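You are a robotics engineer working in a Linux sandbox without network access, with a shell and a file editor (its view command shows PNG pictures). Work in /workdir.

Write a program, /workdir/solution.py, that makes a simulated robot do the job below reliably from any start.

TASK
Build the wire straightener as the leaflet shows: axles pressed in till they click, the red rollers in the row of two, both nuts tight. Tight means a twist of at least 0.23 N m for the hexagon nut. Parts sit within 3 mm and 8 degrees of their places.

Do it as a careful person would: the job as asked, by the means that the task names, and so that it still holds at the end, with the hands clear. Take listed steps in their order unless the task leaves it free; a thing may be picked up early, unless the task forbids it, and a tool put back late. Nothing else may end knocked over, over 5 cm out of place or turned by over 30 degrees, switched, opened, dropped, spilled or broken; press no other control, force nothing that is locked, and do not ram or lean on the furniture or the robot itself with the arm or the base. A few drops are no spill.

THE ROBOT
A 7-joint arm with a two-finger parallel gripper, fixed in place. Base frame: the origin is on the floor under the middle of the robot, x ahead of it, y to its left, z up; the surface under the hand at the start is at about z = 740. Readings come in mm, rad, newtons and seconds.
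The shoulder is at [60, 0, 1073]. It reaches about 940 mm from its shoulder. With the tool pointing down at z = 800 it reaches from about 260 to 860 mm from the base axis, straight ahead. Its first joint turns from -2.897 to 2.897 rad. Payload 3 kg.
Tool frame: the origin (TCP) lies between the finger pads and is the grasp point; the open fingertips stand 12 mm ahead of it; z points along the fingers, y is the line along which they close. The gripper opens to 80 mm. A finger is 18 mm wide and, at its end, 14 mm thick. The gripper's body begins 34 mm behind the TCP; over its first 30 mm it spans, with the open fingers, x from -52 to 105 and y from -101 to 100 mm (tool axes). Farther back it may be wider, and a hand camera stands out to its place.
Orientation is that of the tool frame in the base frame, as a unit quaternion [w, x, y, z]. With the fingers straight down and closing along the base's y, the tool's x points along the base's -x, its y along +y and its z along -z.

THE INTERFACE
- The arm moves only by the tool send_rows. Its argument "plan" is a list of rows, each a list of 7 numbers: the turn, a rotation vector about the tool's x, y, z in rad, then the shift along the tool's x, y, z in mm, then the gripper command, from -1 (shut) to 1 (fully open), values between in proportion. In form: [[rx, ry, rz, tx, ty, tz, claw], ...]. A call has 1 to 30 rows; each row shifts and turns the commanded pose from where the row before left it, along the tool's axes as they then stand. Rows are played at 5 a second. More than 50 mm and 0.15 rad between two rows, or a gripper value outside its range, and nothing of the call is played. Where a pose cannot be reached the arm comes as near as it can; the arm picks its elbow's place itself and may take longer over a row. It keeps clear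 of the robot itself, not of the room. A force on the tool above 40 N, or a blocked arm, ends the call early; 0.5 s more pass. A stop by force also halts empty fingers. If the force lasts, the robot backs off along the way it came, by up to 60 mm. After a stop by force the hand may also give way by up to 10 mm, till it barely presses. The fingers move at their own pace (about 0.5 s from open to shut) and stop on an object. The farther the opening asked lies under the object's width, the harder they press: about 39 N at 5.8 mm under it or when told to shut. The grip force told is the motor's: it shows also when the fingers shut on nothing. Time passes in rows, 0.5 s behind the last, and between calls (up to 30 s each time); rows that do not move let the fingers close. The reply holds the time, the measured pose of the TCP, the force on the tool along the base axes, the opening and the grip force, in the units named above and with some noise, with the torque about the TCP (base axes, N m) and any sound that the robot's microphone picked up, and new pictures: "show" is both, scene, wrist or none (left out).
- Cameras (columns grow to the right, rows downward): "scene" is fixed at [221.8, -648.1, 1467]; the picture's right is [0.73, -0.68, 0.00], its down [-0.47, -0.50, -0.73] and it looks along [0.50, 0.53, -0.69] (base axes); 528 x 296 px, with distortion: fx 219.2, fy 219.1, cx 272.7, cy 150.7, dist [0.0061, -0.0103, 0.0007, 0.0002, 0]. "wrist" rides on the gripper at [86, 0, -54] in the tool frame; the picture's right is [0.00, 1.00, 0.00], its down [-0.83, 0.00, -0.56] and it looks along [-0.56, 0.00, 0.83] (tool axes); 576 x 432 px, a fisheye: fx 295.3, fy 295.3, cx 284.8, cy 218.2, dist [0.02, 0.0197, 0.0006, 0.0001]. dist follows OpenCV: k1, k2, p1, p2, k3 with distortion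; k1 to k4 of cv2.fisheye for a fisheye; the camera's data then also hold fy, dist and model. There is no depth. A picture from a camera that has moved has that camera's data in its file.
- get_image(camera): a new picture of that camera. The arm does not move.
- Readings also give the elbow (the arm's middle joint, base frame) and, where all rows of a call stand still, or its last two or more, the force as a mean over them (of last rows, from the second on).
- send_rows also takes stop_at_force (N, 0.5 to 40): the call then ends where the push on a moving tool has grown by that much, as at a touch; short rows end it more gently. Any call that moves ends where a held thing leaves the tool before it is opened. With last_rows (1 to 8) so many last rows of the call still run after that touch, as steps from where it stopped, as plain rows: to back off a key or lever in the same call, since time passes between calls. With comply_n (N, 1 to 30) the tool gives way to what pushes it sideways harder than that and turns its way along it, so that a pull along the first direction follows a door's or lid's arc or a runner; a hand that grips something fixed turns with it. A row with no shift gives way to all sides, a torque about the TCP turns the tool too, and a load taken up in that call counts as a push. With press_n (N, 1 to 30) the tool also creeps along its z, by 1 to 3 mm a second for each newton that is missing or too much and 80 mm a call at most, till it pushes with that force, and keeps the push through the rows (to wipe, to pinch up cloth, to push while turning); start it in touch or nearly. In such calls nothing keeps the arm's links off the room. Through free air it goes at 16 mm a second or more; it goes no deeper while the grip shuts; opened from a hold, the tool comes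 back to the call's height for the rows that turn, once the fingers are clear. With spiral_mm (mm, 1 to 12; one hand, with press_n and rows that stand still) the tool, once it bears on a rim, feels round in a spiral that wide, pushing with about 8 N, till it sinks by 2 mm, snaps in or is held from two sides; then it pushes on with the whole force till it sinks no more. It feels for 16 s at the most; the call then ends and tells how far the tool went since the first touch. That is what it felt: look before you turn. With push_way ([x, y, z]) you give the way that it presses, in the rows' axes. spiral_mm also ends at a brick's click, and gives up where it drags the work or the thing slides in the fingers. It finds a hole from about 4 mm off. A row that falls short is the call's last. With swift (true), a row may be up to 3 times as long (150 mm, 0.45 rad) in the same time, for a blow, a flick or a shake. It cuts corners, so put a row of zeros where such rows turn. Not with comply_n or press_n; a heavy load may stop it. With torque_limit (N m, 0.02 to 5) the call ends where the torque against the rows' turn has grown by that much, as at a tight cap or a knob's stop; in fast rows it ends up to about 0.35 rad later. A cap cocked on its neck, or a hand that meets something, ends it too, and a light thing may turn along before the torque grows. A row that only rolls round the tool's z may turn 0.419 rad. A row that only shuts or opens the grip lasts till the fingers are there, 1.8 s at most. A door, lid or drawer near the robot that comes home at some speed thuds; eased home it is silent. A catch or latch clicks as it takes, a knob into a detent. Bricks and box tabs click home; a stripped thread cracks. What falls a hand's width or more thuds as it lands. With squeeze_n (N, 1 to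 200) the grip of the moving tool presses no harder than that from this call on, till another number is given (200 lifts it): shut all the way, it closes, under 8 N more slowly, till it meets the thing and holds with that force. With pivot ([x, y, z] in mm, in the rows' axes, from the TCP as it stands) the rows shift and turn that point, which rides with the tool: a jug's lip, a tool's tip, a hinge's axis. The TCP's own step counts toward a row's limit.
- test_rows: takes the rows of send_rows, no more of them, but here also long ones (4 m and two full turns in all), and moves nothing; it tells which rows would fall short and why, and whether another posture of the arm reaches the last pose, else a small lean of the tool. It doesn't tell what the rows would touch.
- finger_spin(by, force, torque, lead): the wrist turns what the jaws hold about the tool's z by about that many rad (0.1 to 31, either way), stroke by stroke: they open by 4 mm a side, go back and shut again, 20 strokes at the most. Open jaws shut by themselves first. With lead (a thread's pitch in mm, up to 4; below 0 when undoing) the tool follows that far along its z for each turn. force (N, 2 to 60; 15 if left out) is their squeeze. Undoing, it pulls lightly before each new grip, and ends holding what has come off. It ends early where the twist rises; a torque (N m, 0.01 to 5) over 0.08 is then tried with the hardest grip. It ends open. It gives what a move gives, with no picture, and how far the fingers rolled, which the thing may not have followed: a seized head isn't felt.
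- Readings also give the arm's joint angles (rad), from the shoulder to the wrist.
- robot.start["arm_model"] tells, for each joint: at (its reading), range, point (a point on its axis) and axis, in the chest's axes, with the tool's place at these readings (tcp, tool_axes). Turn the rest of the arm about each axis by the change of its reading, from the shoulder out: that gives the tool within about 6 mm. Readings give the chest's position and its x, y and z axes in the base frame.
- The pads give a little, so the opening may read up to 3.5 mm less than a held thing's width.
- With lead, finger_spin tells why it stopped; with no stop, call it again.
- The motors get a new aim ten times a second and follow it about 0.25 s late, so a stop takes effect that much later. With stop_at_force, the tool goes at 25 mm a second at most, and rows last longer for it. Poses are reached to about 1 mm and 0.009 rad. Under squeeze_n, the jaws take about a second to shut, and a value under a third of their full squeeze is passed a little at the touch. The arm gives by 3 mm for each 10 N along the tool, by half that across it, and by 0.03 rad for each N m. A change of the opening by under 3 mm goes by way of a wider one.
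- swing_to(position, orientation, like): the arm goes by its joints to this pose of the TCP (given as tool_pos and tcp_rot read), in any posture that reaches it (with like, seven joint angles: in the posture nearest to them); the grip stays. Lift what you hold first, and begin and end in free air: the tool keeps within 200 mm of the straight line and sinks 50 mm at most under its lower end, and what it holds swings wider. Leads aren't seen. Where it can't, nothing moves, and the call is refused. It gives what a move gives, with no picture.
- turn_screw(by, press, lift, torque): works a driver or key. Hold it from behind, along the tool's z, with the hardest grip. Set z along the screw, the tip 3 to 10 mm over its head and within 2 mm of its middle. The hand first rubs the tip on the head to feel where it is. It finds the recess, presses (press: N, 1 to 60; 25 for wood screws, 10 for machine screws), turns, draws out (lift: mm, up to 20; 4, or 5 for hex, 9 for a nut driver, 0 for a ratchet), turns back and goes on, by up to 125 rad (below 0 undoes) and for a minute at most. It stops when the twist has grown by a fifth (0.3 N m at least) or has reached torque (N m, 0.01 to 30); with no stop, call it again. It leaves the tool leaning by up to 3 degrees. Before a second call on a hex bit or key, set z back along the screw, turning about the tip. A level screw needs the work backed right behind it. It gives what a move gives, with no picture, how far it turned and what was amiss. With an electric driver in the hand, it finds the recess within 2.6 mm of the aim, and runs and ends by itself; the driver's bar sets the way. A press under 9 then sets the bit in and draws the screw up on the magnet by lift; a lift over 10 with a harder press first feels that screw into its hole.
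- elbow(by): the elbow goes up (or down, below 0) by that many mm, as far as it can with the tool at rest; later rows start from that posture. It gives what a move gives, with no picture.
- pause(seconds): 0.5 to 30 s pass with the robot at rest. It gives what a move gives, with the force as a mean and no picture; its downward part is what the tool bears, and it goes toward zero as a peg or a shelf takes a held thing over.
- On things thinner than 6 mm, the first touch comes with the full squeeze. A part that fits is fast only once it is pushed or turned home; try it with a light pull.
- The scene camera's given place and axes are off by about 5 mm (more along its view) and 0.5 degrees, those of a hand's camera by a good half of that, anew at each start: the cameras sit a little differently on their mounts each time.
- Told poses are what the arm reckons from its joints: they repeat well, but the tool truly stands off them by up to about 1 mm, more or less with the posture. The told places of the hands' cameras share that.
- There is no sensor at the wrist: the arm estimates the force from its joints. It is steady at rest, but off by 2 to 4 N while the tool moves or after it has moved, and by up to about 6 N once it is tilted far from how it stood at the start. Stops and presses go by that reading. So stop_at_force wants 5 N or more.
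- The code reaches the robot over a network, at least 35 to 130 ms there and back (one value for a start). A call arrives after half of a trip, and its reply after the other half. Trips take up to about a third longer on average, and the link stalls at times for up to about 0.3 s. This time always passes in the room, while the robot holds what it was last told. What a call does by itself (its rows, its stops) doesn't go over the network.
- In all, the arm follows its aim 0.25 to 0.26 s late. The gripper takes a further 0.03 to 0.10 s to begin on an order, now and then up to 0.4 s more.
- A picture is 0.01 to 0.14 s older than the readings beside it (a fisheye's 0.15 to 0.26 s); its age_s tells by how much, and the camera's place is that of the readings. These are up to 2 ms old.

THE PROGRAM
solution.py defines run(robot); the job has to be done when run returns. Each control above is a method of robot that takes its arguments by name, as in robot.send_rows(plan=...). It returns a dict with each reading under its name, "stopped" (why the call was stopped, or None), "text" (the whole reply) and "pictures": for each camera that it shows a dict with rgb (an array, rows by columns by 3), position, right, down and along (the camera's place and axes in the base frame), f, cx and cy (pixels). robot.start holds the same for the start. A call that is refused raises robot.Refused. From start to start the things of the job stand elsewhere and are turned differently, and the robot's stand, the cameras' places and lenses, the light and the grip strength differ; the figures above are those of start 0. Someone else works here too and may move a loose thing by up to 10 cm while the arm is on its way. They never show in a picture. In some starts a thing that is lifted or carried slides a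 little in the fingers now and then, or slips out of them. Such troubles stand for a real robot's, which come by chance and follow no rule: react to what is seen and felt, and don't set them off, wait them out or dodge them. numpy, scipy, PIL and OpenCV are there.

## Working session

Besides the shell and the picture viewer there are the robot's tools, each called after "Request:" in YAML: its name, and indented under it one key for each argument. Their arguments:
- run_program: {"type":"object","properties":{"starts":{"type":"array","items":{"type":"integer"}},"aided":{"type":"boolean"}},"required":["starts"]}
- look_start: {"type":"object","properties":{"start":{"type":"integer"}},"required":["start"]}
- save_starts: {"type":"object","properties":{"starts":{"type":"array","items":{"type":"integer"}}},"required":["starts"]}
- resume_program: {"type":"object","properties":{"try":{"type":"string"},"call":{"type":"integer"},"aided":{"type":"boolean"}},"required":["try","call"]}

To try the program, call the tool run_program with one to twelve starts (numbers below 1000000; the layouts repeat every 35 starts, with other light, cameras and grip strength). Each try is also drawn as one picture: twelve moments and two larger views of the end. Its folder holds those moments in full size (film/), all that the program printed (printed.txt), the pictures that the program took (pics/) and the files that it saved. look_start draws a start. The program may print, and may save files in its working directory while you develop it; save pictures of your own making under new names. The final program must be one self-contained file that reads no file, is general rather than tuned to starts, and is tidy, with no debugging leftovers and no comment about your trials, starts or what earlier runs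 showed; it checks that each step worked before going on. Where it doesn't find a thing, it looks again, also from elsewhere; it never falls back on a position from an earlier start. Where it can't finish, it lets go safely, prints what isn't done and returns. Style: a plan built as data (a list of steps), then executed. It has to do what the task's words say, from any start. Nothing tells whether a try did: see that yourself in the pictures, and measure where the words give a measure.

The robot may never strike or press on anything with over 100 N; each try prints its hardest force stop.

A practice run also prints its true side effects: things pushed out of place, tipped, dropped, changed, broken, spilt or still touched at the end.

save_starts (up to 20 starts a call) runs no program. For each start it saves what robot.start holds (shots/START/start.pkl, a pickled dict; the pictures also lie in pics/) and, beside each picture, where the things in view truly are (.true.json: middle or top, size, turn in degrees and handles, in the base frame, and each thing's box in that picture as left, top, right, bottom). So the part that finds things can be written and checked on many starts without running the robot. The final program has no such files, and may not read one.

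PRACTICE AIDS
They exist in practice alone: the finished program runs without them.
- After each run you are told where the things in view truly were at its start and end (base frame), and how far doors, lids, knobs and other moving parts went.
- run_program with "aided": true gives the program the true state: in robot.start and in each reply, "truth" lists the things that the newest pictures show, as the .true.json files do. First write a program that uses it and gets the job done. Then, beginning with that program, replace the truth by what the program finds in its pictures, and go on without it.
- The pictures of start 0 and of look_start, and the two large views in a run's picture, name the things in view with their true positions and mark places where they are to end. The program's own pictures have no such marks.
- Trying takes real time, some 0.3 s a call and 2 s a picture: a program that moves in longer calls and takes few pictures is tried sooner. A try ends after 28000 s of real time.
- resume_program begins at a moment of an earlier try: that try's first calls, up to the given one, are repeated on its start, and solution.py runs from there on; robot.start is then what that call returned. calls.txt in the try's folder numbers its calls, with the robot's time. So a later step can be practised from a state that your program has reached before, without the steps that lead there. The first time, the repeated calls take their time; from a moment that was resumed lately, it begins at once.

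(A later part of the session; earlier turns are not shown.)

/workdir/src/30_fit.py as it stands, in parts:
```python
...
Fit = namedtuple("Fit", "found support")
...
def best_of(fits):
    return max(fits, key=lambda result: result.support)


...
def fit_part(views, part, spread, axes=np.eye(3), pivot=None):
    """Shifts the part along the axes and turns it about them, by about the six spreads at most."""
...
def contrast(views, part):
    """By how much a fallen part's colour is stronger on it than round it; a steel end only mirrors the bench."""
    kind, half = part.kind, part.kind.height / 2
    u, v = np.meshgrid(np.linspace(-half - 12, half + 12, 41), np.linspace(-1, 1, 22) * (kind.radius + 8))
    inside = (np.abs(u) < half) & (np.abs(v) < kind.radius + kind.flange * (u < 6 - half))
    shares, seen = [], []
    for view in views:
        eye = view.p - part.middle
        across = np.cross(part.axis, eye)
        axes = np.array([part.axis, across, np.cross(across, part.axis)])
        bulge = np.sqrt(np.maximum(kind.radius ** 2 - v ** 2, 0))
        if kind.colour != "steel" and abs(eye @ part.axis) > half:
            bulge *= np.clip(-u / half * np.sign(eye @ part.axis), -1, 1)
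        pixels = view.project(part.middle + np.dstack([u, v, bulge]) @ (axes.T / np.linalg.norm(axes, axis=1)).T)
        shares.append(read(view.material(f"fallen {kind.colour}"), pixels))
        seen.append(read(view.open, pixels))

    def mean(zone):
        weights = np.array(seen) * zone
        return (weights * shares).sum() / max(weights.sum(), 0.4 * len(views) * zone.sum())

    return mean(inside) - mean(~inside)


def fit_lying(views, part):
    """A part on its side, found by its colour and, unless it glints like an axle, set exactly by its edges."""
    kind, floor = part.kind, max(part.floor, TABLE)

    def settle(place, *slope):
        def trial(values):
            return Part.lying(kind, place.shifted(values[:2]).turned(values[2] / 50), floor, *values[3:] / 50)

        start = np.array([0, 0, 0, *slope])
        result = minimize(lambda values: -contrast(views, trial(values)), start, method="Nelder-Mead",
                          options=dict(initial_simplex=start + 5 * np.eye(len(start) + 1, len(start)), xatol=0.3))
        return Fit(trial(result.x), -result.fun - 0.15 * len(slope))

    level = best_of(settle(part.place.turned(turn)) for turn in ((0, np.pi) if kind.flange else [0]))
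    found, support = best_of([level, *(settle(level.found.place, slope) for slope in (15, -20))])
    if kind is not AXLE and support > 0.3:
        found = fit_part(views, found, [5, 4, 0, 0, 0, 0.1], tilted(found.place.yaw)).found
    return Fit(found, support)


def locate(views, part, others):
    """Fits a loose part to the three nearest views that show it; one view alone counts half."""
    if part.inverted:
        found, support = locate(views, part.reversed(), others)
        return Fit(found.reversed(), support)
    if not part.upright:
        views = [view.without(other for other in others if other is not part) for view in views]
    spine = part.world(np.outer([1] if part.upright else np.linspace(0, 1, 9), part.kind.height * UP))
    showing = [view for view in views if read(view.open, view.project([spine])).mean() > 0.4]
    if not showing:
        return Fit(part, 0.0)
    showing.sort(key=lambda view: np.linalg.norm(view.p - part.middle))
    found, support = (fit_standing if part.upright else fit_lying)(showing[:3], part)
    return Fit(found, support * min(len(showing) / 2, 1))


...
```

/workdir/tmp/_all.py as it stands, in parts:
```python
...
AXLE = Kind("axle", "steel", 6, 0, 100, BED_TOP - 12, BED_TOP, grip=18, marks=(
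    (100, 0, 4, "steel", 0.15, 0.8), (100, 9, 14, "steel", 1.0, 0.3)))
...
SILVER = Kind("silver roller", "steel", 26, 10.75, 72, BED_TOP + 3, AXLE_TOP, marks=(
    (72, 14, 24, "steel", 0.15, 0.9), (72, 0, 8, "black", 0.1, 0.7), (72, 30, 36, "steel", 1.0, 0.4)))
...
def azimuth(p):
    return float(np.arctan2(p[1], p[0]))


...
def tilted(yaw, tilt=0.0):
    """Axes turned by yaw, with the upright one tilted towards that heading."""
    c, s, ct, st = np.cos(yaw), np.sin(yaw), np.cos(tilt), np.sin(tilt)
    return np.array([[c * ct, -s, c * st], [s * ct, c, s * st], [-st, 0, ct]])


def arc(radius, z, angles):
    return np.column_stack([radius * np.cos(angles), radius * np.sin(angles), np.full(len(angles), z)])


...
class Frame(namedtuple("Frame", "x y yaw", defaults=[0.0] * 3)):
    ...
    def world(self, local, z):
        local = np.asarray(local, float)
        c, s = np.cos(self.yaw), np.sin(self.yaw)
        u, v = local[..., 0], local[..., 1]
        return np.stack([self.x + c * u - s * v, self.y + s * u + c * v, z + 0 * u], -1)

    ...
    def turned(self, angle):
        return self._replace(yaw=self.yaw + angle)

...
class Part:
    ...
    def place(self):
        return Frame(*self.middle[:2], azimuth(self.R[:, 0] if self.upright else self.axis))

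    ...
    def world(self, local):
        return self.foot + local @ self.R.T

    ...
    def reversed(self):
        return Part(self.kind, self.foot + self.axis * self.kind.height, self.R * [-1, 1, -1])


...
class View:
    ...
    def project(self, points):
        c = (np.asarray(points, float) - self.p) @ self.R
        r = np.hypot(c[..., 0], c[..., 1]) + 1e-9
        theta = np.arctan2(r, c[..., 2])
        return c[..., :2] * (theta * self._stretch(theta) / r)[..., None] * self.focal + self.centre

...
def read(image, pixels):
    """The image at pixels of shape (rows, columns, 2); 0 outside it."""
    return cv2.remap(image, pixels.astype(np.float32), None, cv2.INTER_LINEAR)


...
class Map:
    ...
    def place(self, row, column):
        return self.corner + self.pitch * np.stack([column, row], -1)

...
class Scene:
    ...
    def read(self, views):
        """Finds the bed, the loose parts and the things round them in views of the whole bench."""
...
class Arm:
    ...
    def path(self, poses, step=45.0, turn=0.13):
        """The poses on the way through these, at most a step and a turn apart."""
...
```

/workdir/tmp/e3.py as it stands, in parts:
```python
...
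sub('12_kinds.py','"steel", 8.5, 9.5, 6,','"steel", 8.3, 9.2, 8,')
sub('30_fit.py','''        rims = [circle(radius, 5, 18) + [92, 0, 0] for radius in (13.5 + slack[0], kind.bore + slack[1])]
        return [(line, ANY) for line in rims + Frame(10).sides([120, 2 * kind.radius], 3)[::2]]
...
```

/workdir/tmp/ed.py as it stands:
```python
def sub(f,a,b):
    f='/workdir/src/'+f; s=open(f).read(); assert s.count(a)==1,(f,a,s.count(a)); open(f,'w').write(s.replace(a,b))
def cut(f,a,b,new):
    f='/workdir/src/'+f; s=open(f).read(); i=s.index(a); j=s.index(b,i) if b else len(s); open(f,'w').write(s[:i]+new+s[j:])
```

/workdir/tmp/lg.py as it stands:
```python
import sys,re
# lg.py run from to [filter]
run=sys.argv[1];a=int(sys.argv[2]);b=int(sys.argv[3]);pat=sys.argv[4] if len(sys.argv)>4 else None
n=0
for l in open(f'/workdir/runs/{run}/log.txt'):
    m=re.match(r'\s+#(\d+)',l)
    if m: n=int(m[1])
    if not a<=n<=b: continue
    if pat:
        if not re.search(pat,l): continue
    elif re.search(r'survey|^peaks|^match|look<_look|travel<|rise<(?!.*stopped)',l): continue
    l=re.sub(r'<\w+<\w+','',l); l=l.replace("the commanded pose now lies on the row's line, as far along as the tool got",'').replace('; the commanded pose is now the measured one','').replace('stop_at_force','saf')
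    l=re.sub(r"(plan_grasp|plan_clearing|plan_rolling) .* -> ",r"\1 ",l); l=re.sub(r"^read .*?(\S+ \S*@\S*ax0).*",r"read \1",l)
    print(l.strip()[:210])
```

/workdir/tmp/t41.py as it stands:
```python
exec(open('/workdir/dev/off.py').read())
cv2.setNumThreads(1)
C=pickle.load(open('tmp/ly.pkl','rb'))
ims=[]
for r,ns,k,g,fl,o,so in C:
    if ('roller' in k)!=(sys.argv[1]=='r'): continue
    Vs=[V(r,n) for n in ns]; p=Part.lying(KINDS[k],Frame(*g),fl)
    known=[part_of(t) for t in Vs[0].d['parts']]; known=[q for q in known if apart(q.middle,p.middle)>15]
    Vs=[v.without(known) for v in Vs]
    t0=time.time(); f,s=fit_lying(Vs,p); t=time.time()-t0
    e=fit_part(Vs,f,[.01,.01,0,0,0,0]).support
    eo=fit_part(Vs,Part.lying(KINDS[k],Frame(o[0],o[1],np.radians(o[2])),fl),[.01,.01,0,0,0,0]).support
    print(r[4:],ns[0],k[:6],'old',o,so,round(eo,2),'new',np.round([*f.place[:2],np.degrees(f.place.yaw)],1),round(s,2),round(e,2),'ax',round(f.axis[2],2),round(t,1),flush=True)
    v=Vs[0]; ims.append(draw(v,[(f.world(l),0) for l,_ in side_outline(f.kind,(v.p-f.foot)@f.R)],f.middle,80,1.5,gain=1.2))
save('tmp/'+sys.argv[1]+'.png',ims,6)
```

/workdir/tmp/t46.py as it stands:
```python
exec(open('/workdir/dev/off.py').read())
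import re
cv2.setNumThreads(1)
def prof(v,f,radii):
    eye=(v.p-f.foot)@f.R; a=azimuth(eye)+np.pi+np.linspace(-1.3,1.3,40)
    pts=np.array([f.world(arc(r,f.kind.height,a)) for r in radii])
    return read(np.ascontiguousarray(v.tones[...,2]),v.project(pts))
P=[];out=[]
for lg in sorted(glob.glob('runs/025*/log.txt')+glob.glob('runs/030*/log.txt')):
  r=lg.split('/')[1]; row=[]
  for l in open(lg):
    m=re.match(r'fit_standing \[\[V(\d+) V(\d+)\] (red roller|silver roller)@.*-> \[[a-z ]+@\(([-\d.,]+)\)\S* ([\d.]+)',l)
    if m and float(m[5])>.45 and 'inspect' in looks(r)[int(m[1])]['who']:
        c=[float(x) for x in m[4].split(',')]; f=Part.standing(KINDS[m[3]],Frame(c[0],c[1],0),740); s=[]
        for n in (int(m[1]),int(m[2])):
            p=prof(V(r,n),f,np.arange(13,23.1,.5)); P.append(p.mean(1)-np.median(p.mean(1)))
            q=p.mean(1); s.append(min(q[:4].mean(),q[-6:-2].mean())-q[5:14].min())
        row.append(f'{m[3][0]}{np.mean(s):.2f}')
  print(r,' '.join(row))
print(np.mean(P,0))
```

```bash
cd /workdir && python3 - <<'P'
import sys; sys.path.insert(0,'tmp')
from ed import *
cut('30_fit.py','    level = best_of(settle(','def locate(','''    level = best_of(settle(part.place.turned(turn)) for turn in ((0, np.pi) if kind.flange else (0, 0.6, -0.6)))
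    found, support = best_of([level, *(settle(level.found.place, slope) for slope in (15, -20))])
    if kind is AXLE or support < 0.3:
        return Fit(found, support)
    found, edges = fit_part(views, found, [5, 4, 0, 0, 0, 0.1], tilted(found.place.yaw))
    return Fit(found, max(support, (support + edges) / 2))


def right_way_up(views, roller):
    """The standing roller as it truly is: only its top has a recess, whose far wall looks dark."""
    roller = roller.reversed() if roller.inverted else roller
    shades = []
    for view in views:
        far_side = azimuth((roller.foot - view.p) @ roller.R) + np.linspace(-1.3, 1.3, 40)
        rings = [roller.world(arc(radius, roller.kind.height, far_side)) for radius in (13.5, 16.2, 19)]
        shades.append(read(view.tones, view.project(rings))[..., 2].mean(1) @ [0.5, -1, 0.5])
    return roller if max(shades) > 0.05 else roller.reversed()


''')
P
python3 tmp/t41.py r > tmp/r.txt & python3 tmp/t41.py o | cut -c1-120; wait; cat tmp/r.txt
sed -i 's/np.arange(13,23.1,.5))/(13.5,16.2,19))/; s/q=p.mean(1); s.append(.*/s.append(p.mean(1)@[.5,-1,.5])/; s/np.mean(s):.2f/np.max(s):.2f/' tmp/t46.py; python3 tmp/t46.py
```

```text
start2 175 axle old [450.5, -262.2, 65.1] 0.58 0.6 new [ 455.1 -265.2   72.2] 0.58 0.57 ax 0.0 0.3
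start2 379 bronze old [440.5, -249.5, 45.0] 0.82 0.83 new [ 440.5 -249.5   45. ] 0.93 0.84 ax -0.08 0.2
start2 399 bronze old [538.6, -131.2, 127.6] 0.73 0.38 new [ 539.3 -131.3  127.2] 0.96 0.87 ax -0.08 0.2
start2 452 bronze old [539.2, -130.8, 127.0] 0.73 0.75 new [ 539.2 -130.8  127. ] 0.94 0.74 ax -0.08 0.2
start2 470 bronze old [666.7, -13.0, -179.7] 0.71 0.61 new [ 666.9  -12.9 -179.4] 0.84 0.59 ax -0.08 0.2
start3 413 axle old [691.7, 311.5, 127.1] 0.62 0.62 new [686.1 309.7 126.8] 0.53 0.26 ax 0.0 0.2
start3 468 axle old [403.3, 494.9, -149.8] 0.83 0.85 new [ 402.3  493.  -149.6] 0.64 0.36 ax 0.0 0.2
start3 1151 spacer old [401.1, 159.3, 8.1] 0.82 0.91 new [401.2 159.1   8. ] 0.96 0.94 ax 0.0 0.3
start10 268 bronze old [151.4, 711.9, 113.5] 0.9 0.78 new [151.4 711.9 113.5] 0.95 0.78 ax -0.08 0.2
start10 289 bronze old [52.9, 685.5, -120.5] 0.66 0.74 new [  52.9  685.5 -120.5] 0.85 0.75 ax -0.08 0.2
start10 324 bronze old [52.8, 684.1, -119.3] 0.62 0.74 new [  52.8  684.1 -119.3] 0.85 0.73 ax -0.08 0.2
start10 361 bronze old [123.2, 643.2, -143.6] 0.75 0.76 new [ 123.2  643.2 -143.6] 0.83 0.76 ax -0.08 0.2
start14 278 bronze old [292.8, 550.9, -140.2] 0.59 0.3 new [297.2 555.7  37.5] 0.6 0.34 ax -0.08 0.2
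start14 325 bronze old [49.9, 695.1, 176.6] 0.77 0.73 new [ 50.  695.2 176.7] 0.86 0.73 ax -0.08 0.2
start8 77 axle old [142.0, 659.3, 29.3] 0.75 0.34 new [138.3 658.7  29.2] 0.73 0.54 ax 0.0 0.2
start8 90 axle old [137.9, 667.1, 30.4] 0.73 0.48 new [135.  666.9  30.1] 0.71 0.53 ax 0.0 0.3
start8 103 axle old [142.9, 658.0, 29.6] 0.71 0.53 new [140.3 657.8  30.3] 0.69 0.49 ax 0.0 0.2
start8 116 axle old [174.9, 677.4, 29.9] 0.74 0.16 new [171.8 677.6  29.4] 0.71 0.42 ax 0.0 0.2
start8 129 axle old [143.2, 658.9, 30.3] 0.72 0.54 new [140.6 659.1  30.2] 0.7 0.57 ax 0.0 0.3
start8 135 axle old [137.7, 654.6, 30.7] 0.59 0.19 new [141.4 658.1  29.7] 0.57 0.63 ax 0.0 0.2
start8 205 axle old [135.2, 646.5, 178.5] 0.74 0.38 new [128.5 645.4 178.7] 0.71 0.32 ax 0.0 0.2
start21 312 spacer old [269.2, 306.4, 50.8] 0.77 0.72 new [269.2 306.4  50.7] 0.77 0.72 ax 0.0 0.3
start21 330 spacer old [87.4, 528.4, 59.5] 0.84 0.76 new [ 87.2 528.5  59.9] 0.89 0.8 ax 0.0 0.3
start16 315 red ro old [758.0, 222.2, 91.9] 0.82 0.71 new [758.  222.2  92. ] 0.89 0.71 ax 0.0 0.2
start16 335 red ro old [688.2, -14.3, -29.4] 0.65 0.67 new [676.2  -7.6 -29.7] 0.87 0.84 ax 0.0 0.2
start16 356 red ro old [674.9, 0.5, 120.3] 0.65 0.58 new [681.6 -10.8 119.9] 0.81 0.77 ax 0.0 0.3
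start16 521 silver old [541.1, 272.5, 101.3] 0.55 0.25 new [543.4 263.1 103.1] 0.6 0.65 ax 0.0 0.2
start16 539 silver old [643.1, 0.6, -5.4] 0.54 0.26 new [669.  -11.8 -29.8] 0.64 0.76 ax 0.0 0.2
start16 572 silver old [656.7, -15.9, -24.3] 0.2 0.27 new [670.  -11.1 -27.7] 0.66 0.76 ax 0.0 0.2
start16 654 silver old [681.3, -19.2, 147.5] 0.37 0.29 new [669.3 -11.4 152.4] 0.54 0.64 ax 0.0 0.2
start16 701 silver old [662.3, -21.3, 45.0] 0.2 0.21 new [669.8 -11.1 -27.6] 0.63 0.79 ax 0.0 0.2
start16 728 silver old [681.3, -19.7, 147.1] 0.4 0.27 new [669.1 -11.3 152.6] 0.53 0.65 ax 0.0 0.3
start16 755 silver old [696.9, -3.8, -153.1] 0.47 0.34 new [669.2 -11.7 152.8] 0.61 0.76 ax 0.0 0.2
start16 790 silver old [617.0, -40.7, -9.3] 0.2 0.23 new [629.8 -45.1 -24. ] 0.63 0.76 ax 0.0 0.2
start16 817 silver old [627.2, -42.3, 12.4] 0.06 0.37 new [630.1 -45.3 -23.7] 0.57 0.68 ax 0.0 0.3
start16 844 silver old [646.3, -52.0, 156.9] 0.39 0.35 new [630.5 -45.3 156. ] 0.56 0.67 ax 0.0 0.3
start16 871 silver old [617.2, -44.5, -9.5] 0.17 0.24 new [629.7 -45.4 -24. ] 0.64 0.76 ax 0.0 0.2
start16 925 silver old [644.7, -50.4, 161.4] 0.43 0.34 new [630.4 -45.3 156.6] 0.56 0.65 ax 0.0 0.2
start16 952 silver old [615.4, -40.5, -9.5] 0.18 0.26 new [630.  -45.4 -24. ] 0.64 0.77 ax 0.0 0.2
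025_start10 r0.67 r0.69 s0.33 s0.41 s0.30
025_start11 r0.81 r0.76 s0.41 s0.40 s0.32 s0.37
025_start12 r0.60 r0.67 s0.32 s0.34 s0.40
025_start13 r0.52 r0.60 s0.25 s0.21 s0.23
025_start14 r0.64 r0.62 s0.41 s0.44 s0.43
025_start8 
030_start15 r0.53 r0.52 s0.22 s0.23 s0.25
030_start16 r0.62 r0.00 r0.01 r0.75 r0.81 s0.42 s0.30 s0.43 s0.31
030_start17 r0.49 r0.60 s0.32 s0.28 s0.27
030_start18 r0.76 r0.64 s0.42 s0.37 s0.44
030_start19 r0.67 r0.74 s0.44 s0.36 s0.50
030_start20 r0.69 r0.64 s0.36 s0.48 s0.38 s0.41
030_start21 r0.58 r0.56 s0.28 s0.36 s0.29
030_start22 r0.55 r0.56 r0.49 r0.62 s0.26 s0.29 s0.26
030_start46 r0.62 r0.56 r0.66 r0.60 s0.25 s0.39 s0.33
[ 0.   -0.36  0.11]
```

```bash
cd /workdir && python3 - <<'P'
import sys; sys.path.insert(0,'tmp')
from ed import *
sub('30_fit.py','if kind.colour != "steel" and abs','if kind is not SILVER and abs')
sub('30_fit.py','a steel end only mirrors the bench','a silver end only mirrors the bench')
sub('30_fit.py','max(shades) > 0.05','max(shades) > 0.08')
P
python3 tmp/t41.py o | grep axle | cut -c1-120; cp tmp/o.png tmp/a.png; python3 tmp/lg.py 025_start14 274 300 | cut -c1-200 | head -20
```

```text
start2 175 axle old [450.5, -262.2, 65.1] 0.58 0.6 new [ 455.1 -265.2   72.2] 0.58 0.57 ax 0.0 0.2
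start3 413 axle old [691.7, 311.5, 127.1] 0.62 0.62 new [686.1 309.7 126.8] 0.53 0.26 ax 0.0 0.2
start3 468 axle old [403.3, 494.9, -149.8] 0.83 0.85 new [ 402.3  493.  -149.6] 0.64 0.36 ax 0.0 0.2
start8 77 axle old [142.0, 659.3, 29.3] 0.75 0.34 new [141.2 660.4  29.1] 0.73 0.48 ax 0.0 0.2
start8 90 axle old [137.9, 667.1, 30.4] 0.73 0.48 new [137.8 668.5  30.1] 0.71 0.29 ax 0.0 0.2
start8 103 axle old [142.9, 658.0, 29.6] 0.71 0.53 new [141.1 658.6  30.5] 0.69 0.52 ax 0.0 0.2
start8 116 axle old [174.9, 677.4, 29.9] 0.74 0.16 new [174.5 679.1  29.5] 0.71 0.5 ax 0.0 0.3
start8 129 axle old [143.2, 658.9, 30.3] 0.72 0.54 new [143.3 660.7  30.4] 0.7 0.26 ax 0.0 0.2
start8 135 axle old [137.7, 654.6, 30.7] 0.59 0.19 new [139.1 656.9  29.4] 0.54 0.31 ax 0.0 0.2
start8 205 axle old [135.2, 646.5, 178.5] 0.74 0.38 new [131.7 645.3 178.4] 0.68 0.24 ax 0.0 0.2
#276 t428.5 look n1  p[236.7, 456.1, 929.6] F[-0.6, 0.0, -2.1] Mz0.19 o79.6 g0.1
#277 t429.5 inspect n2  p[208.6, 497.9, 899.6] F[-1.1, -1.4, 0.6] Mz0.15 o79.6 g0.2
#278 t430.3 look n1  p[208.8, 497.5, 899.9] F[-0.5, -0.3, 0.3] Mz0.13 o79.6 g0.0
fit_lying [[V278 V276] bronze liner@(292.4,554.5,-146.1)ax-0.079] -> [bronze liner@(292.8,550.9,-140.2)ax-0.079 0.59]
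plan_grasp [bronze liner@(292.8,550.9,-140.2)ax-0.079 [46.35 Pose([280.0, 540.2, 755.9],0.45,-0.50) 38.00 Hold(bronze liner,[-47.95, -0.0, 26.0],1.150)]]
#280 t432.1 grip n1  p[208.7, 497.6, 899.9] F[-0.2, -0.5, 0.9] Mz0.13 o38.5 g0.1
#283 t435.9 approach n7  p[279.4, 540.3, 800.6] F[0.5, -0.3, 0.7] Mz0.14 o38.5 g0.0
#284 t438.3 pick n5 {'saf': 9} p[280.4, 540.0, 756.4] F[2.6, -1.3, -0.4] Mz0.22 o38.5 g0.1
#285 t439.2 grip n1  p[280.5, 539.9, 756.0] F[1.6, -0.7, -2.0] Mz0.12 o20.5 g41.3
pick [ bronze liner@(292.8,550.9,-140.2)ax-0.079 [35.52 Pose([273.6, 541.8, 755.9],0.59,-0.50) 38.00 Hold(bronze liner,[-53.27, 0.0, 28.91],1.150)]] -> True Hold(bronze liner,[-47.63, -0.0, 25.95],1.1
plan_parking [] -> [[62.9, 699.51] Pose([58.7, 699.5, 794.1],3.14,1.15)]
#289 t448.5 look n1  p[58.4, 698.8, 967.3] F[-0.7, 1.5, -3.5] Mz0.19 o20.5 g41.8
fit_held [V289 bronze liner@(62.7,698.8,0.0)z913] -> [bronze liner@(68.4,698.5,0.1)z911ax0.966 0.51]
#290 t452.1 park n10  p[56.3, 699.8, 811.3] F[-2.6, 0.4, -2.6] Mz0.27 o20.5 g40.8
#291 t454.0 park n7 {'saf': 6} p[57.2, 699.9, 792.3] F[0.9, 1.2, 1.3] Mz0.0 o20.5 g41.0
#292 t454.9 grip n1  p[57.2, 699.6, 790.4] F[-1.2, 0.4, -0.9] Mz0.14 o35.6 g0.1
park [] -> None  cpu1.1
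plan_grasp [bronze liner@(62.9,699.6,0.2) [6.68 Pose([62.9, 699.6, 800.0],1.57,0.00) 38.00 Hold(bronze liner,[0.0, 0.0, 60.0],-0.000)]]
#296 t461.0 look n1  p[12.7, 698.8, 929.7] F[-0.2, -0.4, 1.6] Mz0.08 o35.6 g0.0
#297 t462.1 inspect n2  p[62.7, 699.1, 899.7] F[-0.9, -1.7, 1.0] Mz-0.03 o35.6 g0.1
```

View /workdir/tmp/a.png

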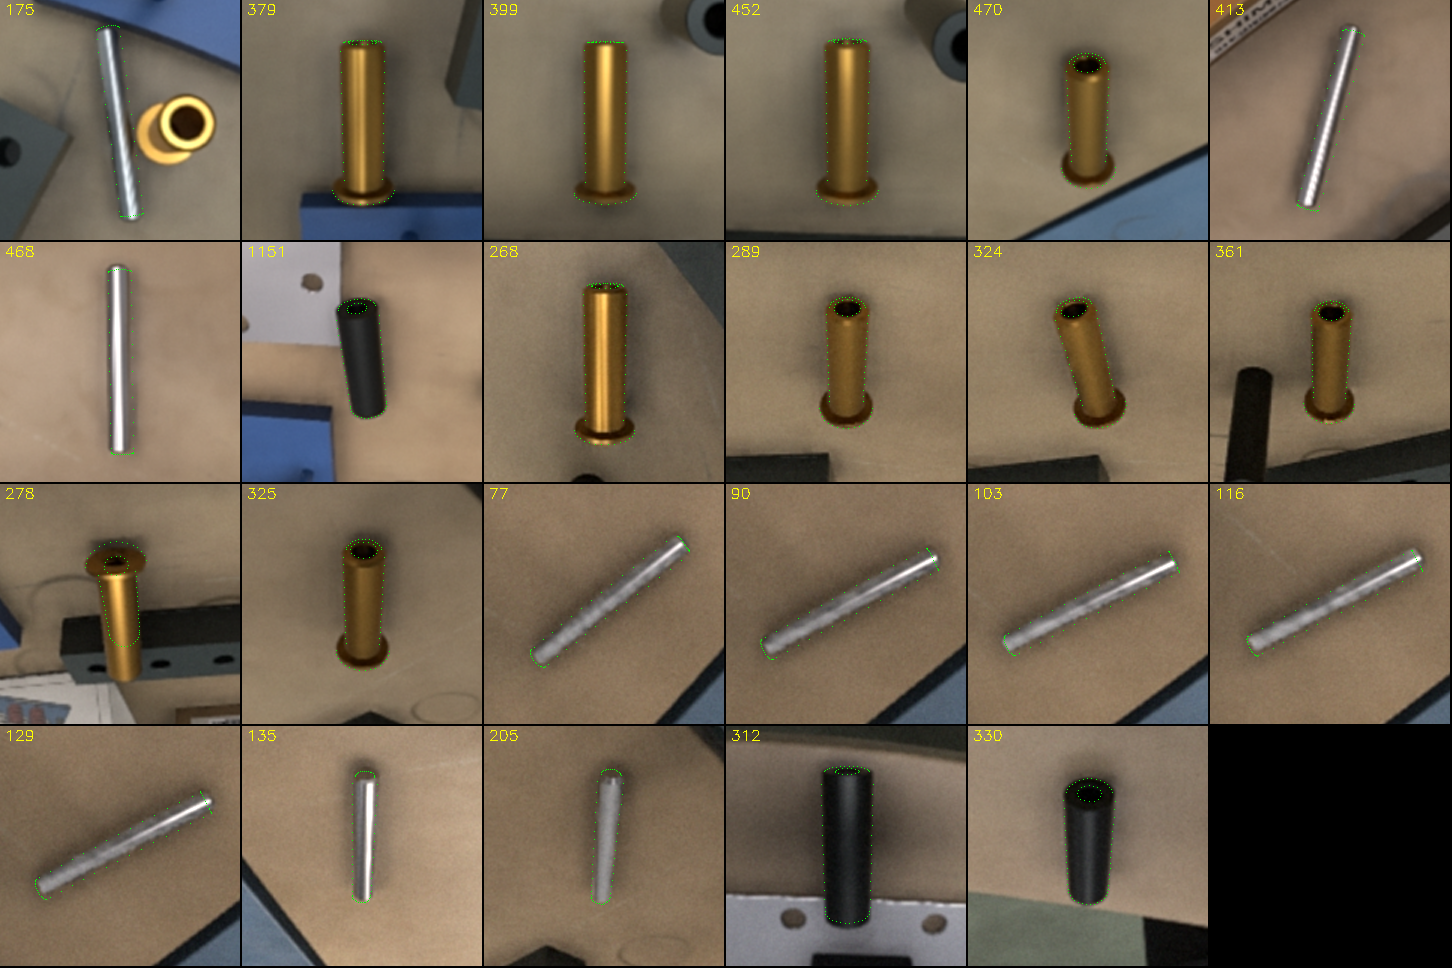

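```bash
cd /workdir && wc -l src/* && cat mk.sh && cat src/10_core* src/12_kinds* src/15_geometry* src/20_view*
```

```text
   36 src/10_core.py
   50 src/12_kinds.py
  155 src/15_geometry.py
  114 src/20_view.py
  228 src/30_fit.py
  114 src/35_find.py
  193 src/40_scene.py
  177 src/45_hand.py
  145 src/50_arm.py
  487 src/60_build.py
 1699 total
#!/bin/bash
cd /workdir; python3 - "$@" <<'P'
import glob,sys
s='\n\n'.join(open(f).read() for f in sorted(glob.glob('src/*.py')))
for f in sys.argv[1:]: s+=open(f'dev/{f}.py').read()
open('solution.py','w').write(s); compile(s,'solution.py','exec'); print(len(s.splitlines()),'lines')
P
"""Builds the wire straightener in the leaflet's order. Lengths are in mm, angles in rad."""
from collections import namedtuple
from contextlib import suppress
from copy import copy
from dataclasses import dataclass
from functools import lru_cache, partial
from itertools import islice, product

import cv2
import numpy as np
from scipy import ndimage
from scipy.optimize import least_squares, minimize
from scipy.spatial import cKDTree
from scipy.spatial.distance import cdist
from scipy.spatial.transform import Rotation

UP = np.array([0.0, 0.0, 1.0])
SHOULDER = np.array([60.0, 0.0, 1073.0])
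TABLE = 740.0
BED_TOP = TABLE + 18
RACK_FLOOR = TABLE + 4
RACK_TOP = TABLE + 30
REST_TOP = TABLE + 14
AXLE_TOP = TABLE + 106
STUD_TOP = TABLE + 120
BED_SIZE = np.array([296.0, 120.0])
PLATE_SIZE = np.array([288.0, 86.0])
HANDLE_SIZE = np.array([60.0, 16.0])
RACK_SIZE = np.array([210.0, 42.0])
SPANNER_SIZE = np.array([215.0, 32.0])
REST_SIZE = np.array([92.0, 34.0])
ROW_OF_THREE = np.array([[-80.0, 29.0], [0.0, 29.0], [80.0, 29.0]])
ROW_OF_TWO = np.array([[-40.0, -29.0], [40.0, -29.0]])
HOLES = np.vstack([ROW_OF_THREE, ROW_OF_TWO])
STUDS = np.array([[-128.0, 0.0], [128.0, 0.0]])
PITCH = 1.5
@dataclass(frozen=True)
class Kind:
    """A sort of part. Its foot passes the height mouth on the way down to the height seat.

    The fingers take it grip mm under its top. Each mark is a ring by which it is known from
    above: height over the foot, inner and outer radius, material, the share of that material
    which rules the part out and the share which confirms it.
    """
    name: str
    colour: str
    radius: float
    bore: float
    height: float
    seat: float
    mouth: float = STUD_TOP
    grip: float = 16.0
    flange: float = 0.0
    thread: float = 0.0
    marks: tuple = ()


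STUD = Kind("stud", "steel", 5, 0, 102, BED_TOP)
AXLE = Kind("axle", "steel", 6, 0, 100, BED_TOP - 12, BED_TOP, grip=18, marks=(
    (100, 0, 4, "steel", 0.15, 0.8), (100, 9, 14, "steel", 1.0, 0.3)))
LINER = Kind("bronze liner", "bronze", 10, 6.3, 76, BED_TOP, AXLE_TOP, flange=6, marks=(
    (3, 6, 13, "bronze", 0.15, 0.9), (3, 21, 27, "bronze", 0.9, 0.3), (40, 0, 8, "bronze", 0.15, 0.9),
    (70, 0, 8, "bronze", 0.15, 0.7), (76, 15, 20, "bronze", 1.0, 0.4)))
SPACER = Kind("spacer tube", "black", 12, 5.5, 77, BED_TOP, grip=7, marks=(
    (5, 0, 9, "black", 0.15, 0.8), (5, 17, 22, "black", 0.9, 0.3), (40, 0, 9, "black", 0.15, 0.8),
    (77, 0, 4, "black", 0.15, 0.9), (77, 17, 22, "black", 0.9, 0.3)))
RED = Kind("red roller", "red", 26, 10.75, 72, BED_TOP + 3, AXLE_TOP, marks=(
    (72, 14, 24, "red", 0.15, 0.9), (72, 0, 8, "red", 1.0, 0.3), (72, 30, 36, "red", 1.0, 0.4),
    (30, 10, 22, "red", 0.15, 0.8)))
SILVER = Kind("silver roller", "steel", 26, 10.75, 72, BED_TOP + 3, AXLE_TOP, marks=(
    (72, 14, 24, "steel", 0.15, 0.9), (72, 0, 8, "black", 0.1, 0.7), (72, 30, 36, "steel", 1.0, 0.4)))
PLATE = Kind("top plate", "steel", 8, 0, 28, BED_TOP + 77, grip=8)
NUT = Kind("nut", "steel", 8.5, 5.1, 8, BED_TOP + 83, grip=0, thread=11.5, marks=(
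    (8, 6, 8.5, "grey", 0.1, 0.45), (8, 14, 20, "grey", 0.45, 0.1), (0, 15, 24, "foreign", 0.9, 0.4)))
SPANNER = Kind("spanner", "steel", 8.3, 9.2, 8, REST_TOP, grip=0)
ROUND = (RED, SILVER, LINER, SPACER, AXLE)
FLAT = (PLATE, SPANNER)

Step = namedtuple("Step", "kind seat")
PLAN = [*(Step(AXLE, hole) for hole in HOLES),
        *(Step(LINER, hole) for hole in HOLES),
        *(Step(SPACER, stud) for stud in STUDS),
        *(Step(RED, hole) for hole in ROW_OF_TWO),
        *(Step(SILVER, hole) for hole in ROW_OF_THREE),
        Step(PLATE, np.zeros(2)),
        *(Step(NUT, stud) for stud in STUDS)]
# Geometry

def wrap(angle, period=2 * np.pi):
    return (angle + period / 2) % period - period / 2


def heading(angle):
    return np.array([np.cos(angle), np.sin(angle), 0.0])


def azimuth(p):
    return float(np.arctan2(p[1], p[0]))


def apart(a, b):
    return float(np.hypot(a[0] - b[0], a[1] - b[1]))


def at_height(p, z):
    return np.array([p[0], p[1], z], float)


def tilted(yaw, tilt=0.0):
    """Axes turned by yaw, with the upright one tilted towards that heading."""
    c, s, ct, st = np.cos(yaw), np.sin(yaw), np.cos(tilt), np.sin(tilt)
    return np.array([[c * ct, -s, c * st], [s * ct, c, s * st], [-st, 0, ct]])


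def arc(radius, z, angles):
    return np.column_stack([radius * np.cos(angles), radius * np.sin(angles), np.full(len(angles), z)])


def circle(radius, z, count=36):
    return arc(radius, z, np.arange(count) * 2 * np.pi / count)


def grid(size):
    u, v = (np.linspace(-side / 2, side / 2, int(side / 8) + 2) for side in size)
    return np.dstack(np.meshgrid(u, v)).reshape(-1, 2)


def pillars(places, tops):
    """Points from the tops down to the bench."""
    tops = np.column_stack([places[:, :2], np.broadcast_to(tops, len(places))])
    points = (tops - np.arange(0, 280, 14)[:, None, None] * UP).reshape(-1, 3)
    return points[points[:, 2] > TABLE]


class Frame(namedtuple("Frame", "x y yaw", defaults=[0.0] * 3)):
    """A place and a turn on the bench."""

    def world(self, local, z):
        local = np.asarray(local, float)
        c, s = np.cos(self.yaw), np.sin(self.yaw)
        u, v = local[..., 0], local[..., 1]
        return np.stack([self.x + c * u - s * v, self.y + s * u + c * v, z + 0 * u], -1)

    def local(self, points):
        return (np.asarray(points, float)[..., :2] - self[:2]) @ tilted(self.yaw)[:2, :2]

    def shifted(self, local):
        return Frame(*self.world(local, 0)[:2], self.yaw)

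    def turned(self, angle):
        return self._replace(yaw=self.yaw + angle)

    def covers(self, size, points):
        return (np.abs(self.local(points)) < np.array(size) / 2).all(-1)

    def sides(self, size, z):
        corners = np.array([[1, 1], [-1, 1], [-1, -1], [1, -1], [1, 1]]) * size / 2
        return [self.world(np.linspace(a, b, int(np.linalg.norm(b - a) / 6))[1:-1], z)
                for a, b in zip(corners, corners[1:])]


class Pose(namedtuple("Pose", "p yaw lean", defaults=[0.0])):
    """The tool, fingers down, camera behind the heading yaw; a lean above 0 raises the camera."""

    @property
    def R(self):
        return tilted(self.yaw, self.lean + np.pi)

    def shifted(self, by):
        return self._replace(p=self.p + by)

    def at(self, z):
        return self._replace(p=at_height(self.p, z))


@lru_cache(None)
def shape(kind):
    """Points on a part's surface, in its own frame."""
    if kind in FLAT:
        layers = {PLATE: [(PLATE_SIZE, 0), (PLATE_SIZE, 6), (HANDLE_SIZE, 17), (HANDLE_SIZE, kind.height)],
                  SPANNER: [(SPANNER_SIZE, 0), (SPANNER_SIZE, kind.height)]}[kind]
        return np.vstack([Frame().world(grid(size), z) for size, z in layers])
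    rings = [(kind.radius, z) for z in np.linspace(0, kind.height, int(kind.height / 10) + 2)]
    rings += [(kind.radius + kind.flange, 0), (kind.radius / 2, kind.height)]
    return np.vstack([circle(radius, z, 4 * int(2 + kind.radius / 8)) for radius, z in rings])


@dataclass(eq=False)
class Part:
    """A part, with the middle of its foot and its axes; the last one runs from foot to top."""
    kind: Kind
    foot: np.ndarray
    R: np.ndarray

    @classmethod
    def standing(cls, kind, place, floor):
        return cls(kind, at_height(place, floor), tilted(place.yaw))

    @classmethod
    def lying(cls, kind, place, floor, slope=0.0):
        R = tilted(place.yaw, np.pi / 2 + kind.flange / kind.height - slope)
        middle = at_height(place, floor + kind.radius + kind.flange / 2 + abs(np.sin(slope)) * kind.height / 2)
        return cls(kind, middle - R[:, 2] * kind.height / 2, R)

    @property
    def axis(self):
        return self.R[:, 2]

    @property
    def upright(self):
        return abs(self.axis[2]) > 0.9

    @property
    def inverted(self):
        return self.axis[2] < -0.9

    @property
    def middle(self):
        return self.foot + self.axis * self.kind.height / 2

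    @property
    def place(self):
        return Frame(*self.middle[:2], azimuth(self.R[:, 0] if self.upright else self.axis))

    @property
    def points(self):
        return self.world(shape(self.kind))

    @property
    def floor(self):
        return self.points[:, 2].min()

    def world(self, local):
        return self.foot + local @ self.R.T

    def moved(self, shift, turn, pivot):
        R = Rotation.from_rotvec(turn).as_matrix()
        return Part(self.kind, pivot + shift + R @ (self.foot - pivot), R @ self.R)

    def reversed(self):
        return Part(self.kind, self.foot + self.axis * self.kind.height, self.R * [-1, 1, -1])
# Pictures

def ramp(x, zero, one):
    return np.clip((x - zero) / (one - zero), 0, 1)


def material(tones, name):
    """How much each pixel looks like the material, from 0 to 1."""
    red, yellow, light = tones[..., 0], tones[..., 1], tones[..., 2]
    warm = red + yellow
    if name == "bench":
        return ramp(np.maximum(np.abs(red), np.abs(yellow) * 0.8), 0.1, 0.06) * ramp(light, -0.9, -0.6)
    if name == "foreign":
        return 1 - np.maximum(material(tones, "bench"), material(tones, "blue"))
    if name.startswith("fallen "):
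        share = (material(tones, name.split()[1]) + material(tones, "foreign")) / 2
        return share * (1 - 0.75 * material(tones, "rack")) if name.endswith("steel") else share
    if name == "steel":
        return ramp(warm, -0.12, -0.24) * ramp(warm, -0.65, -0.5) * ramp(light, -0.7, -0.45)
    if name == "grey":
        return ramp(warm, -0.1, -0.22) * ramp(warm, -0.7, -0.55)
    if name == "rack":
        return ramp(warm, -0.12, -0.24) * ramp(warm, -0.7, -0.55) * ramp(light, 0.0, -0.25)
    if name == "black":
        return ramp(light, -0.55, -0.85) * ramp(warm, 0.5, 0.3)
    if name == "blue":
        return ramp(warm, -0.5, -0.7)
    if name == "bronze":
        return ramp(yellow, 0.15, 0.35) * ramp(red, 0.75, 0.6)
    if name == "carton":
        return ramp(warm, 0.1, 0.18) * ramp(red, 0.5, 0.4)
    return ramp(red, 0.4, 0.6)


class View:
    """One picture of the hand camera; its tones are logarithms relative to the bench's top."""

    def __init__(self, picture, tool_p, tool_R, opening, mount, bench):
        self.rgb = np.asarray(picture["rgb"])[..., :3].astype(np.float32)
        self.focal = np.array([picture["f"], picture["fy"]], float)
        self.centre = np.array([picture["cx"], picture["cy"]], float)
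        self.dist = np.array(picture["dist"], float)
        self.told_p = np.array(picture["position"], float)
        axes = np.array([picture["right"], picture["down"], picture["along"]], float).T
        self.told_R = Rotation.from_matrix(axes).as_matrix()
        self.tool_p, self.tool_R, self.opening = tool_p, tool_R, opening
        self.remount(mount)
        self.tones, self.bench = self._tones(bench)
        self.open = self._past_the_hand()
        self.material = lru_cache(None)(partial(material, self.tones))

    def remount(self, mount):
        self.p = self.told_p + self.told_R @ mount[:3]
        self.R = self.told_R @ Rotation.from_rotvec(mount[3:]).as_matrix()

    def _tones(self, bench):
        """The tones and the bench's own, which is sought near the given one or else near the gripper's grey."""
        r, g, b = np.log(cv2.GaussianBlur(self.rgb, (0, 0), 0.7) + 4).transpose(2, 0, 1)
        tones = np.dstack([r - g, g - b, (r + g + b) / 3])
        smooth = cv2.blur(tones, (5, 5))[::3, ::3]
        if bench is None:
            bench = np.median(smooth[-3:, 20:45].reshape(-1, 3), 0) + [0.12, 0.18, 0.0]
        for _ in range(4):
            alike = np.abs(smooth[..., :2] - bench[:2]).max(-1) < 0.06
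            if alike.mean() > 0.02:
                bench = np.median(smooth[alike], 0)
        return tones - bench.astype(np.float32), bench

    def _past_the_hand(self):
        """1 where the camera sees past the gripper's body and fingers."""
        height, width = self.rgb.shape[:2]
        pixels = np.stack(np.meshgrid(np.arange(0, width, 2) + 0.5, np.arange(0, height, 2) + 0.5), -1)
        rays = self.rays(pixels) @ self.tool_R
        eye = (self.p - self.tool_p) @ self.tool_R
        free = np.linalg.norm(pixels - self.centre, axis=-1) < 1.1 * self.focal[0]
        for x in (22, 10, 0, -10):
            _, y, z = (eye + rays * ((x - eye[0]) / np.minimum(rays[..., :1], -1e-3))).transpose(2, 0, 1)
            out = np.abs(y) - self.opening / 2
            free &= z > -33 if x > 10 else (z > 15) | (out < -3) | (out > 22 - 0.4 * z)
        free[[0, -1]] = free[:, [0, -1]] = False
        return cv2.resize(free.astype(np.float32), (width, height))

    def _stretch(self, theta):
        return np.polyval([*self.dist[::-1], 1.0], theta * theta)

    def project(self, points):
        c = (np.asarray(points, float) - self.p) @ self.R
        r = np.hypot(c[..., 0], c[..., 1]) + 1e-9
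        theta = np.arctan2(r, c[..., 2])
        return c[..., :2] * (theta * self._stretch(theta) / r)[..., None] * self.focal + self.centre

    def rays(self, pixels):
        xy = (np.asarray(pixels, float) - self.centre) / self.focal
        r = np.hypot(xy[..., 0], xy[..., 1]) + 1e-9
        theta = r
        for _ in range(6):
            theta = r / self._stretch(theta)
        side = xy * (np.sin(theta) / r)[..., None]
        return np.concatenate([side, np.cos(theta)[..., None]], -1) @ self.R.T

    def without(self, parts):
        """This view, blind where the parts are in the way."""
        view = copy(self)
        view.open = self.open.copy()
        for part in parts:
            hull = cv2.convexHull(np.clip(self.project(part.points), -2000, 2000).round().astype(np.int32))
            cv2.fillConvexPoly(view.open, hull, 0)
            cv2.polylines(view.open, [hull], True, 0, 5)
        return view


def read(image, pixels):
    """The image at pixels of shape (rows, columns, 2); 0 outside it."""
    return cv2.remap(image, pixels.astype(np.float32), None, cv2.INTER_LINEAR)
```

```bash
cd /workdir && cat src/50_arm*
```

```text
# Moving

class Setback(Exception):
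    """A step went wrong, but may work at another try."""


class Arm:
    """Moves the tool along arcs round the base, and keeps track of its aim and of what it holds."""

    def __init__(self, robot):
        self.robot = robot
        self.mount = np.zeros(6)
        self.bench = None
        self.claw = 1.0
        self.hold = None
        self.clicked = False
        self._read(robot.start)
        self._adopt()

    def _read(self, reply):
        self.reply = reply
        w, x, y, z = reply["tcp_rot"]
        self.p = np.array(reply["tool_pos"], float)
        self.R = Rotation.from_quat([x, y, z, w]).as_matrix()
        self.joints = reply["joint angles"]
        wound = azimuth(self.p - SHOULDER) - self.joints[6] - self.joints[4] * np.cos(self.joints[5])
        self.yaw = wound + wrap(azimuth(self.R[:, 1]) - np.pi / 2 - wound)
        self.opening = reply["opening"]
        self.clicked |= "snap" in reply["text"]

    def _adopt(self):
        """Takes the measured pose for the commanded one."""
        self.aim = Pose(self.p, self.yaw, float(np.arctan2(self.R[2, 0], -self.R[2, 2])))
        self._aim_R = self.R

    def _send(self, rows, end=None, **options):
        """Plays the rows, which lead to the pose if one is given; True if no stop came in between."""
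        try:
            self._read(self.robot.send_rows(plan=rows, **options))
        except self.robot.Refused as refusal:
            raise Setback(f"a move was refused: {refusal}")
        stopped = self.reply["stopped"]
        if stopped or "press_n" in options or self._gap(end or self.aim) > 8:
            self._adopt()
        elif end:
            error = Rotation.from_matrix(end.R.T @ self.R).as_rotvec()
            self.aim = end.shifted(0.25 * (self.p - end.p))
            self._aim_R = end.R @ Rotation.from_rotvec(0.25 * error).as_matrix()
        if self.hold and self.opening < self.hold.width - 6:
            name = self.hold.kind.name
            self.release(80)
            raise Setback(f"the {name} slipped out of the fingers")
        return not stopped

    def _gap(self, pose):
        return np.linalg.norm(pose.p - self.p) + 100 * np.linalg.norm(pose.R - self.R)

    def path(self, poses, step=45.0, turn=0.13):
        """The poses on the way through these, at most a step and a turn apart."""
        def polar(pose):
            return np.array([np.hypot(*pose.p[:2]), azimuth(pose.p), pose.p[2], pose.yaw, pose.lean])

        way = []
        for start, end in zip([self.aim, *poses], poses):
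            a, b = polar(start), polar(end)
            d = b - a
            length = np.linalg.norm([d[0], d[1] * max(a[0], b[0]), d[2]])
            count = int(max(length / step, np.hypot(d[3], d[4]) / turn)) + 1
            way += [Pose(heading(az) * r + z * UP, yaw, lean)
                    for r, az, z, yaw, lean in np.linspace(a, b, count + 1)[1:]]
        return way

    def _rows(self, way):
        rows, p, R = [], self.aim.p, self._aim_R
        for pose in way:
            spin = Rotation.from_matrix(R.T @ pose.R).as_rotvec()
            rows.append([*spin.tolist(), *(R.T @ (pose.p - p)).tolist(), self.claw])
            p, R = pose.p, pose.R
        return rows

    def reaches(self, *poses):
        try:
            reply = self.robot.test_rows(plan=self._rows(self.path(poses, 150, 0.45)))
        except self.robot.Refused:
            return False
        return "would fall short" not in reply

    def move(self, *poses, step=45.0, turn=0.13, **options):
        """Goes through the poses; True if no stop came in between."""
        way = self.path(poses, step, turn)
        legs = [way[k:k + 30] for k in range(0, len(way), 30)]
        return all(self._send(self._rows(leg), leg[-1], **options) for leg in legs)

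    def go(self, *poses, **options):
        if not self.move(*poses, **options):
            raise Setback(self.reply["stopped"])

    def roll(self, angle, turn=0.4, **options):
        """Turns the upright tool about its own axis, anticlockwise as seen from above; True unless stopped."""
        count = int(abs(angle) / turn) + 1
        rows = [[0.0, 0.0, -angle / count, 0.0, 0.0, 0.0, self.claw]] * count
        return self._send(rows, self.aim._replace(yaw=self.aim.yaw + angle), **options)

    def raise_elbow(self):
        """Undoes the elbow's creeping to one side; only with the arm leaning out does that unwind the shoulder."""
        if 0.3 < abs(self.joints[2]) < 2 and self.joints[1] > 0.25 and self.joints[3] < 2.15:
            aim = self.aim
            with suppress(self.robot.Refused):
                self._read(self.robot.elbow(by=150))
            self._adopt()
            self.move(aim)

    def unwind(self):
        """Swings the arm back into its plain posture if the shoulder has wound up; it needs free air."""
        if abs(self.joints[2]) > 1.2:
            plain = [azimuth(self.p - SHOULDER), 0.0, 0.0, 2.1, 0.0, 1.5, 0.0]
            with suppress(self.robot.Refused):
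                self._read(self.robot.swing_to(position=self.p.tolist(), orientation=self.reply["tcp_rot"], like=plain))
            self._adopt()

    def rest(self, rows=1, **options):
        self._send([[0.0] * 6 + [self.claw]] * rows, **options)

    def grip(self, opening):
        self.claw = float(np.clip(opening / 40 - 1, -1, 1))
        self.rest()

    def release(self, opening):
        self.hold = None
        self.grip(opening)

    def press(self, force, **options):
        """Pushes straight down with that force."""
        self.rest(6, press_n=force, push_way=(-UP @ self.R).tolist(), **options)

    def look(self):
        self.rest(show="wrist")
        view = View(self.reply["pictures"]["wrist"], self.p, self.R, self.opening, self.mount, self.bench)
        if self.bench is None:
            self.bench = view.bench
        return view

    @property
    def held(self):
        return self.hold.at(self.p, self.R)
```

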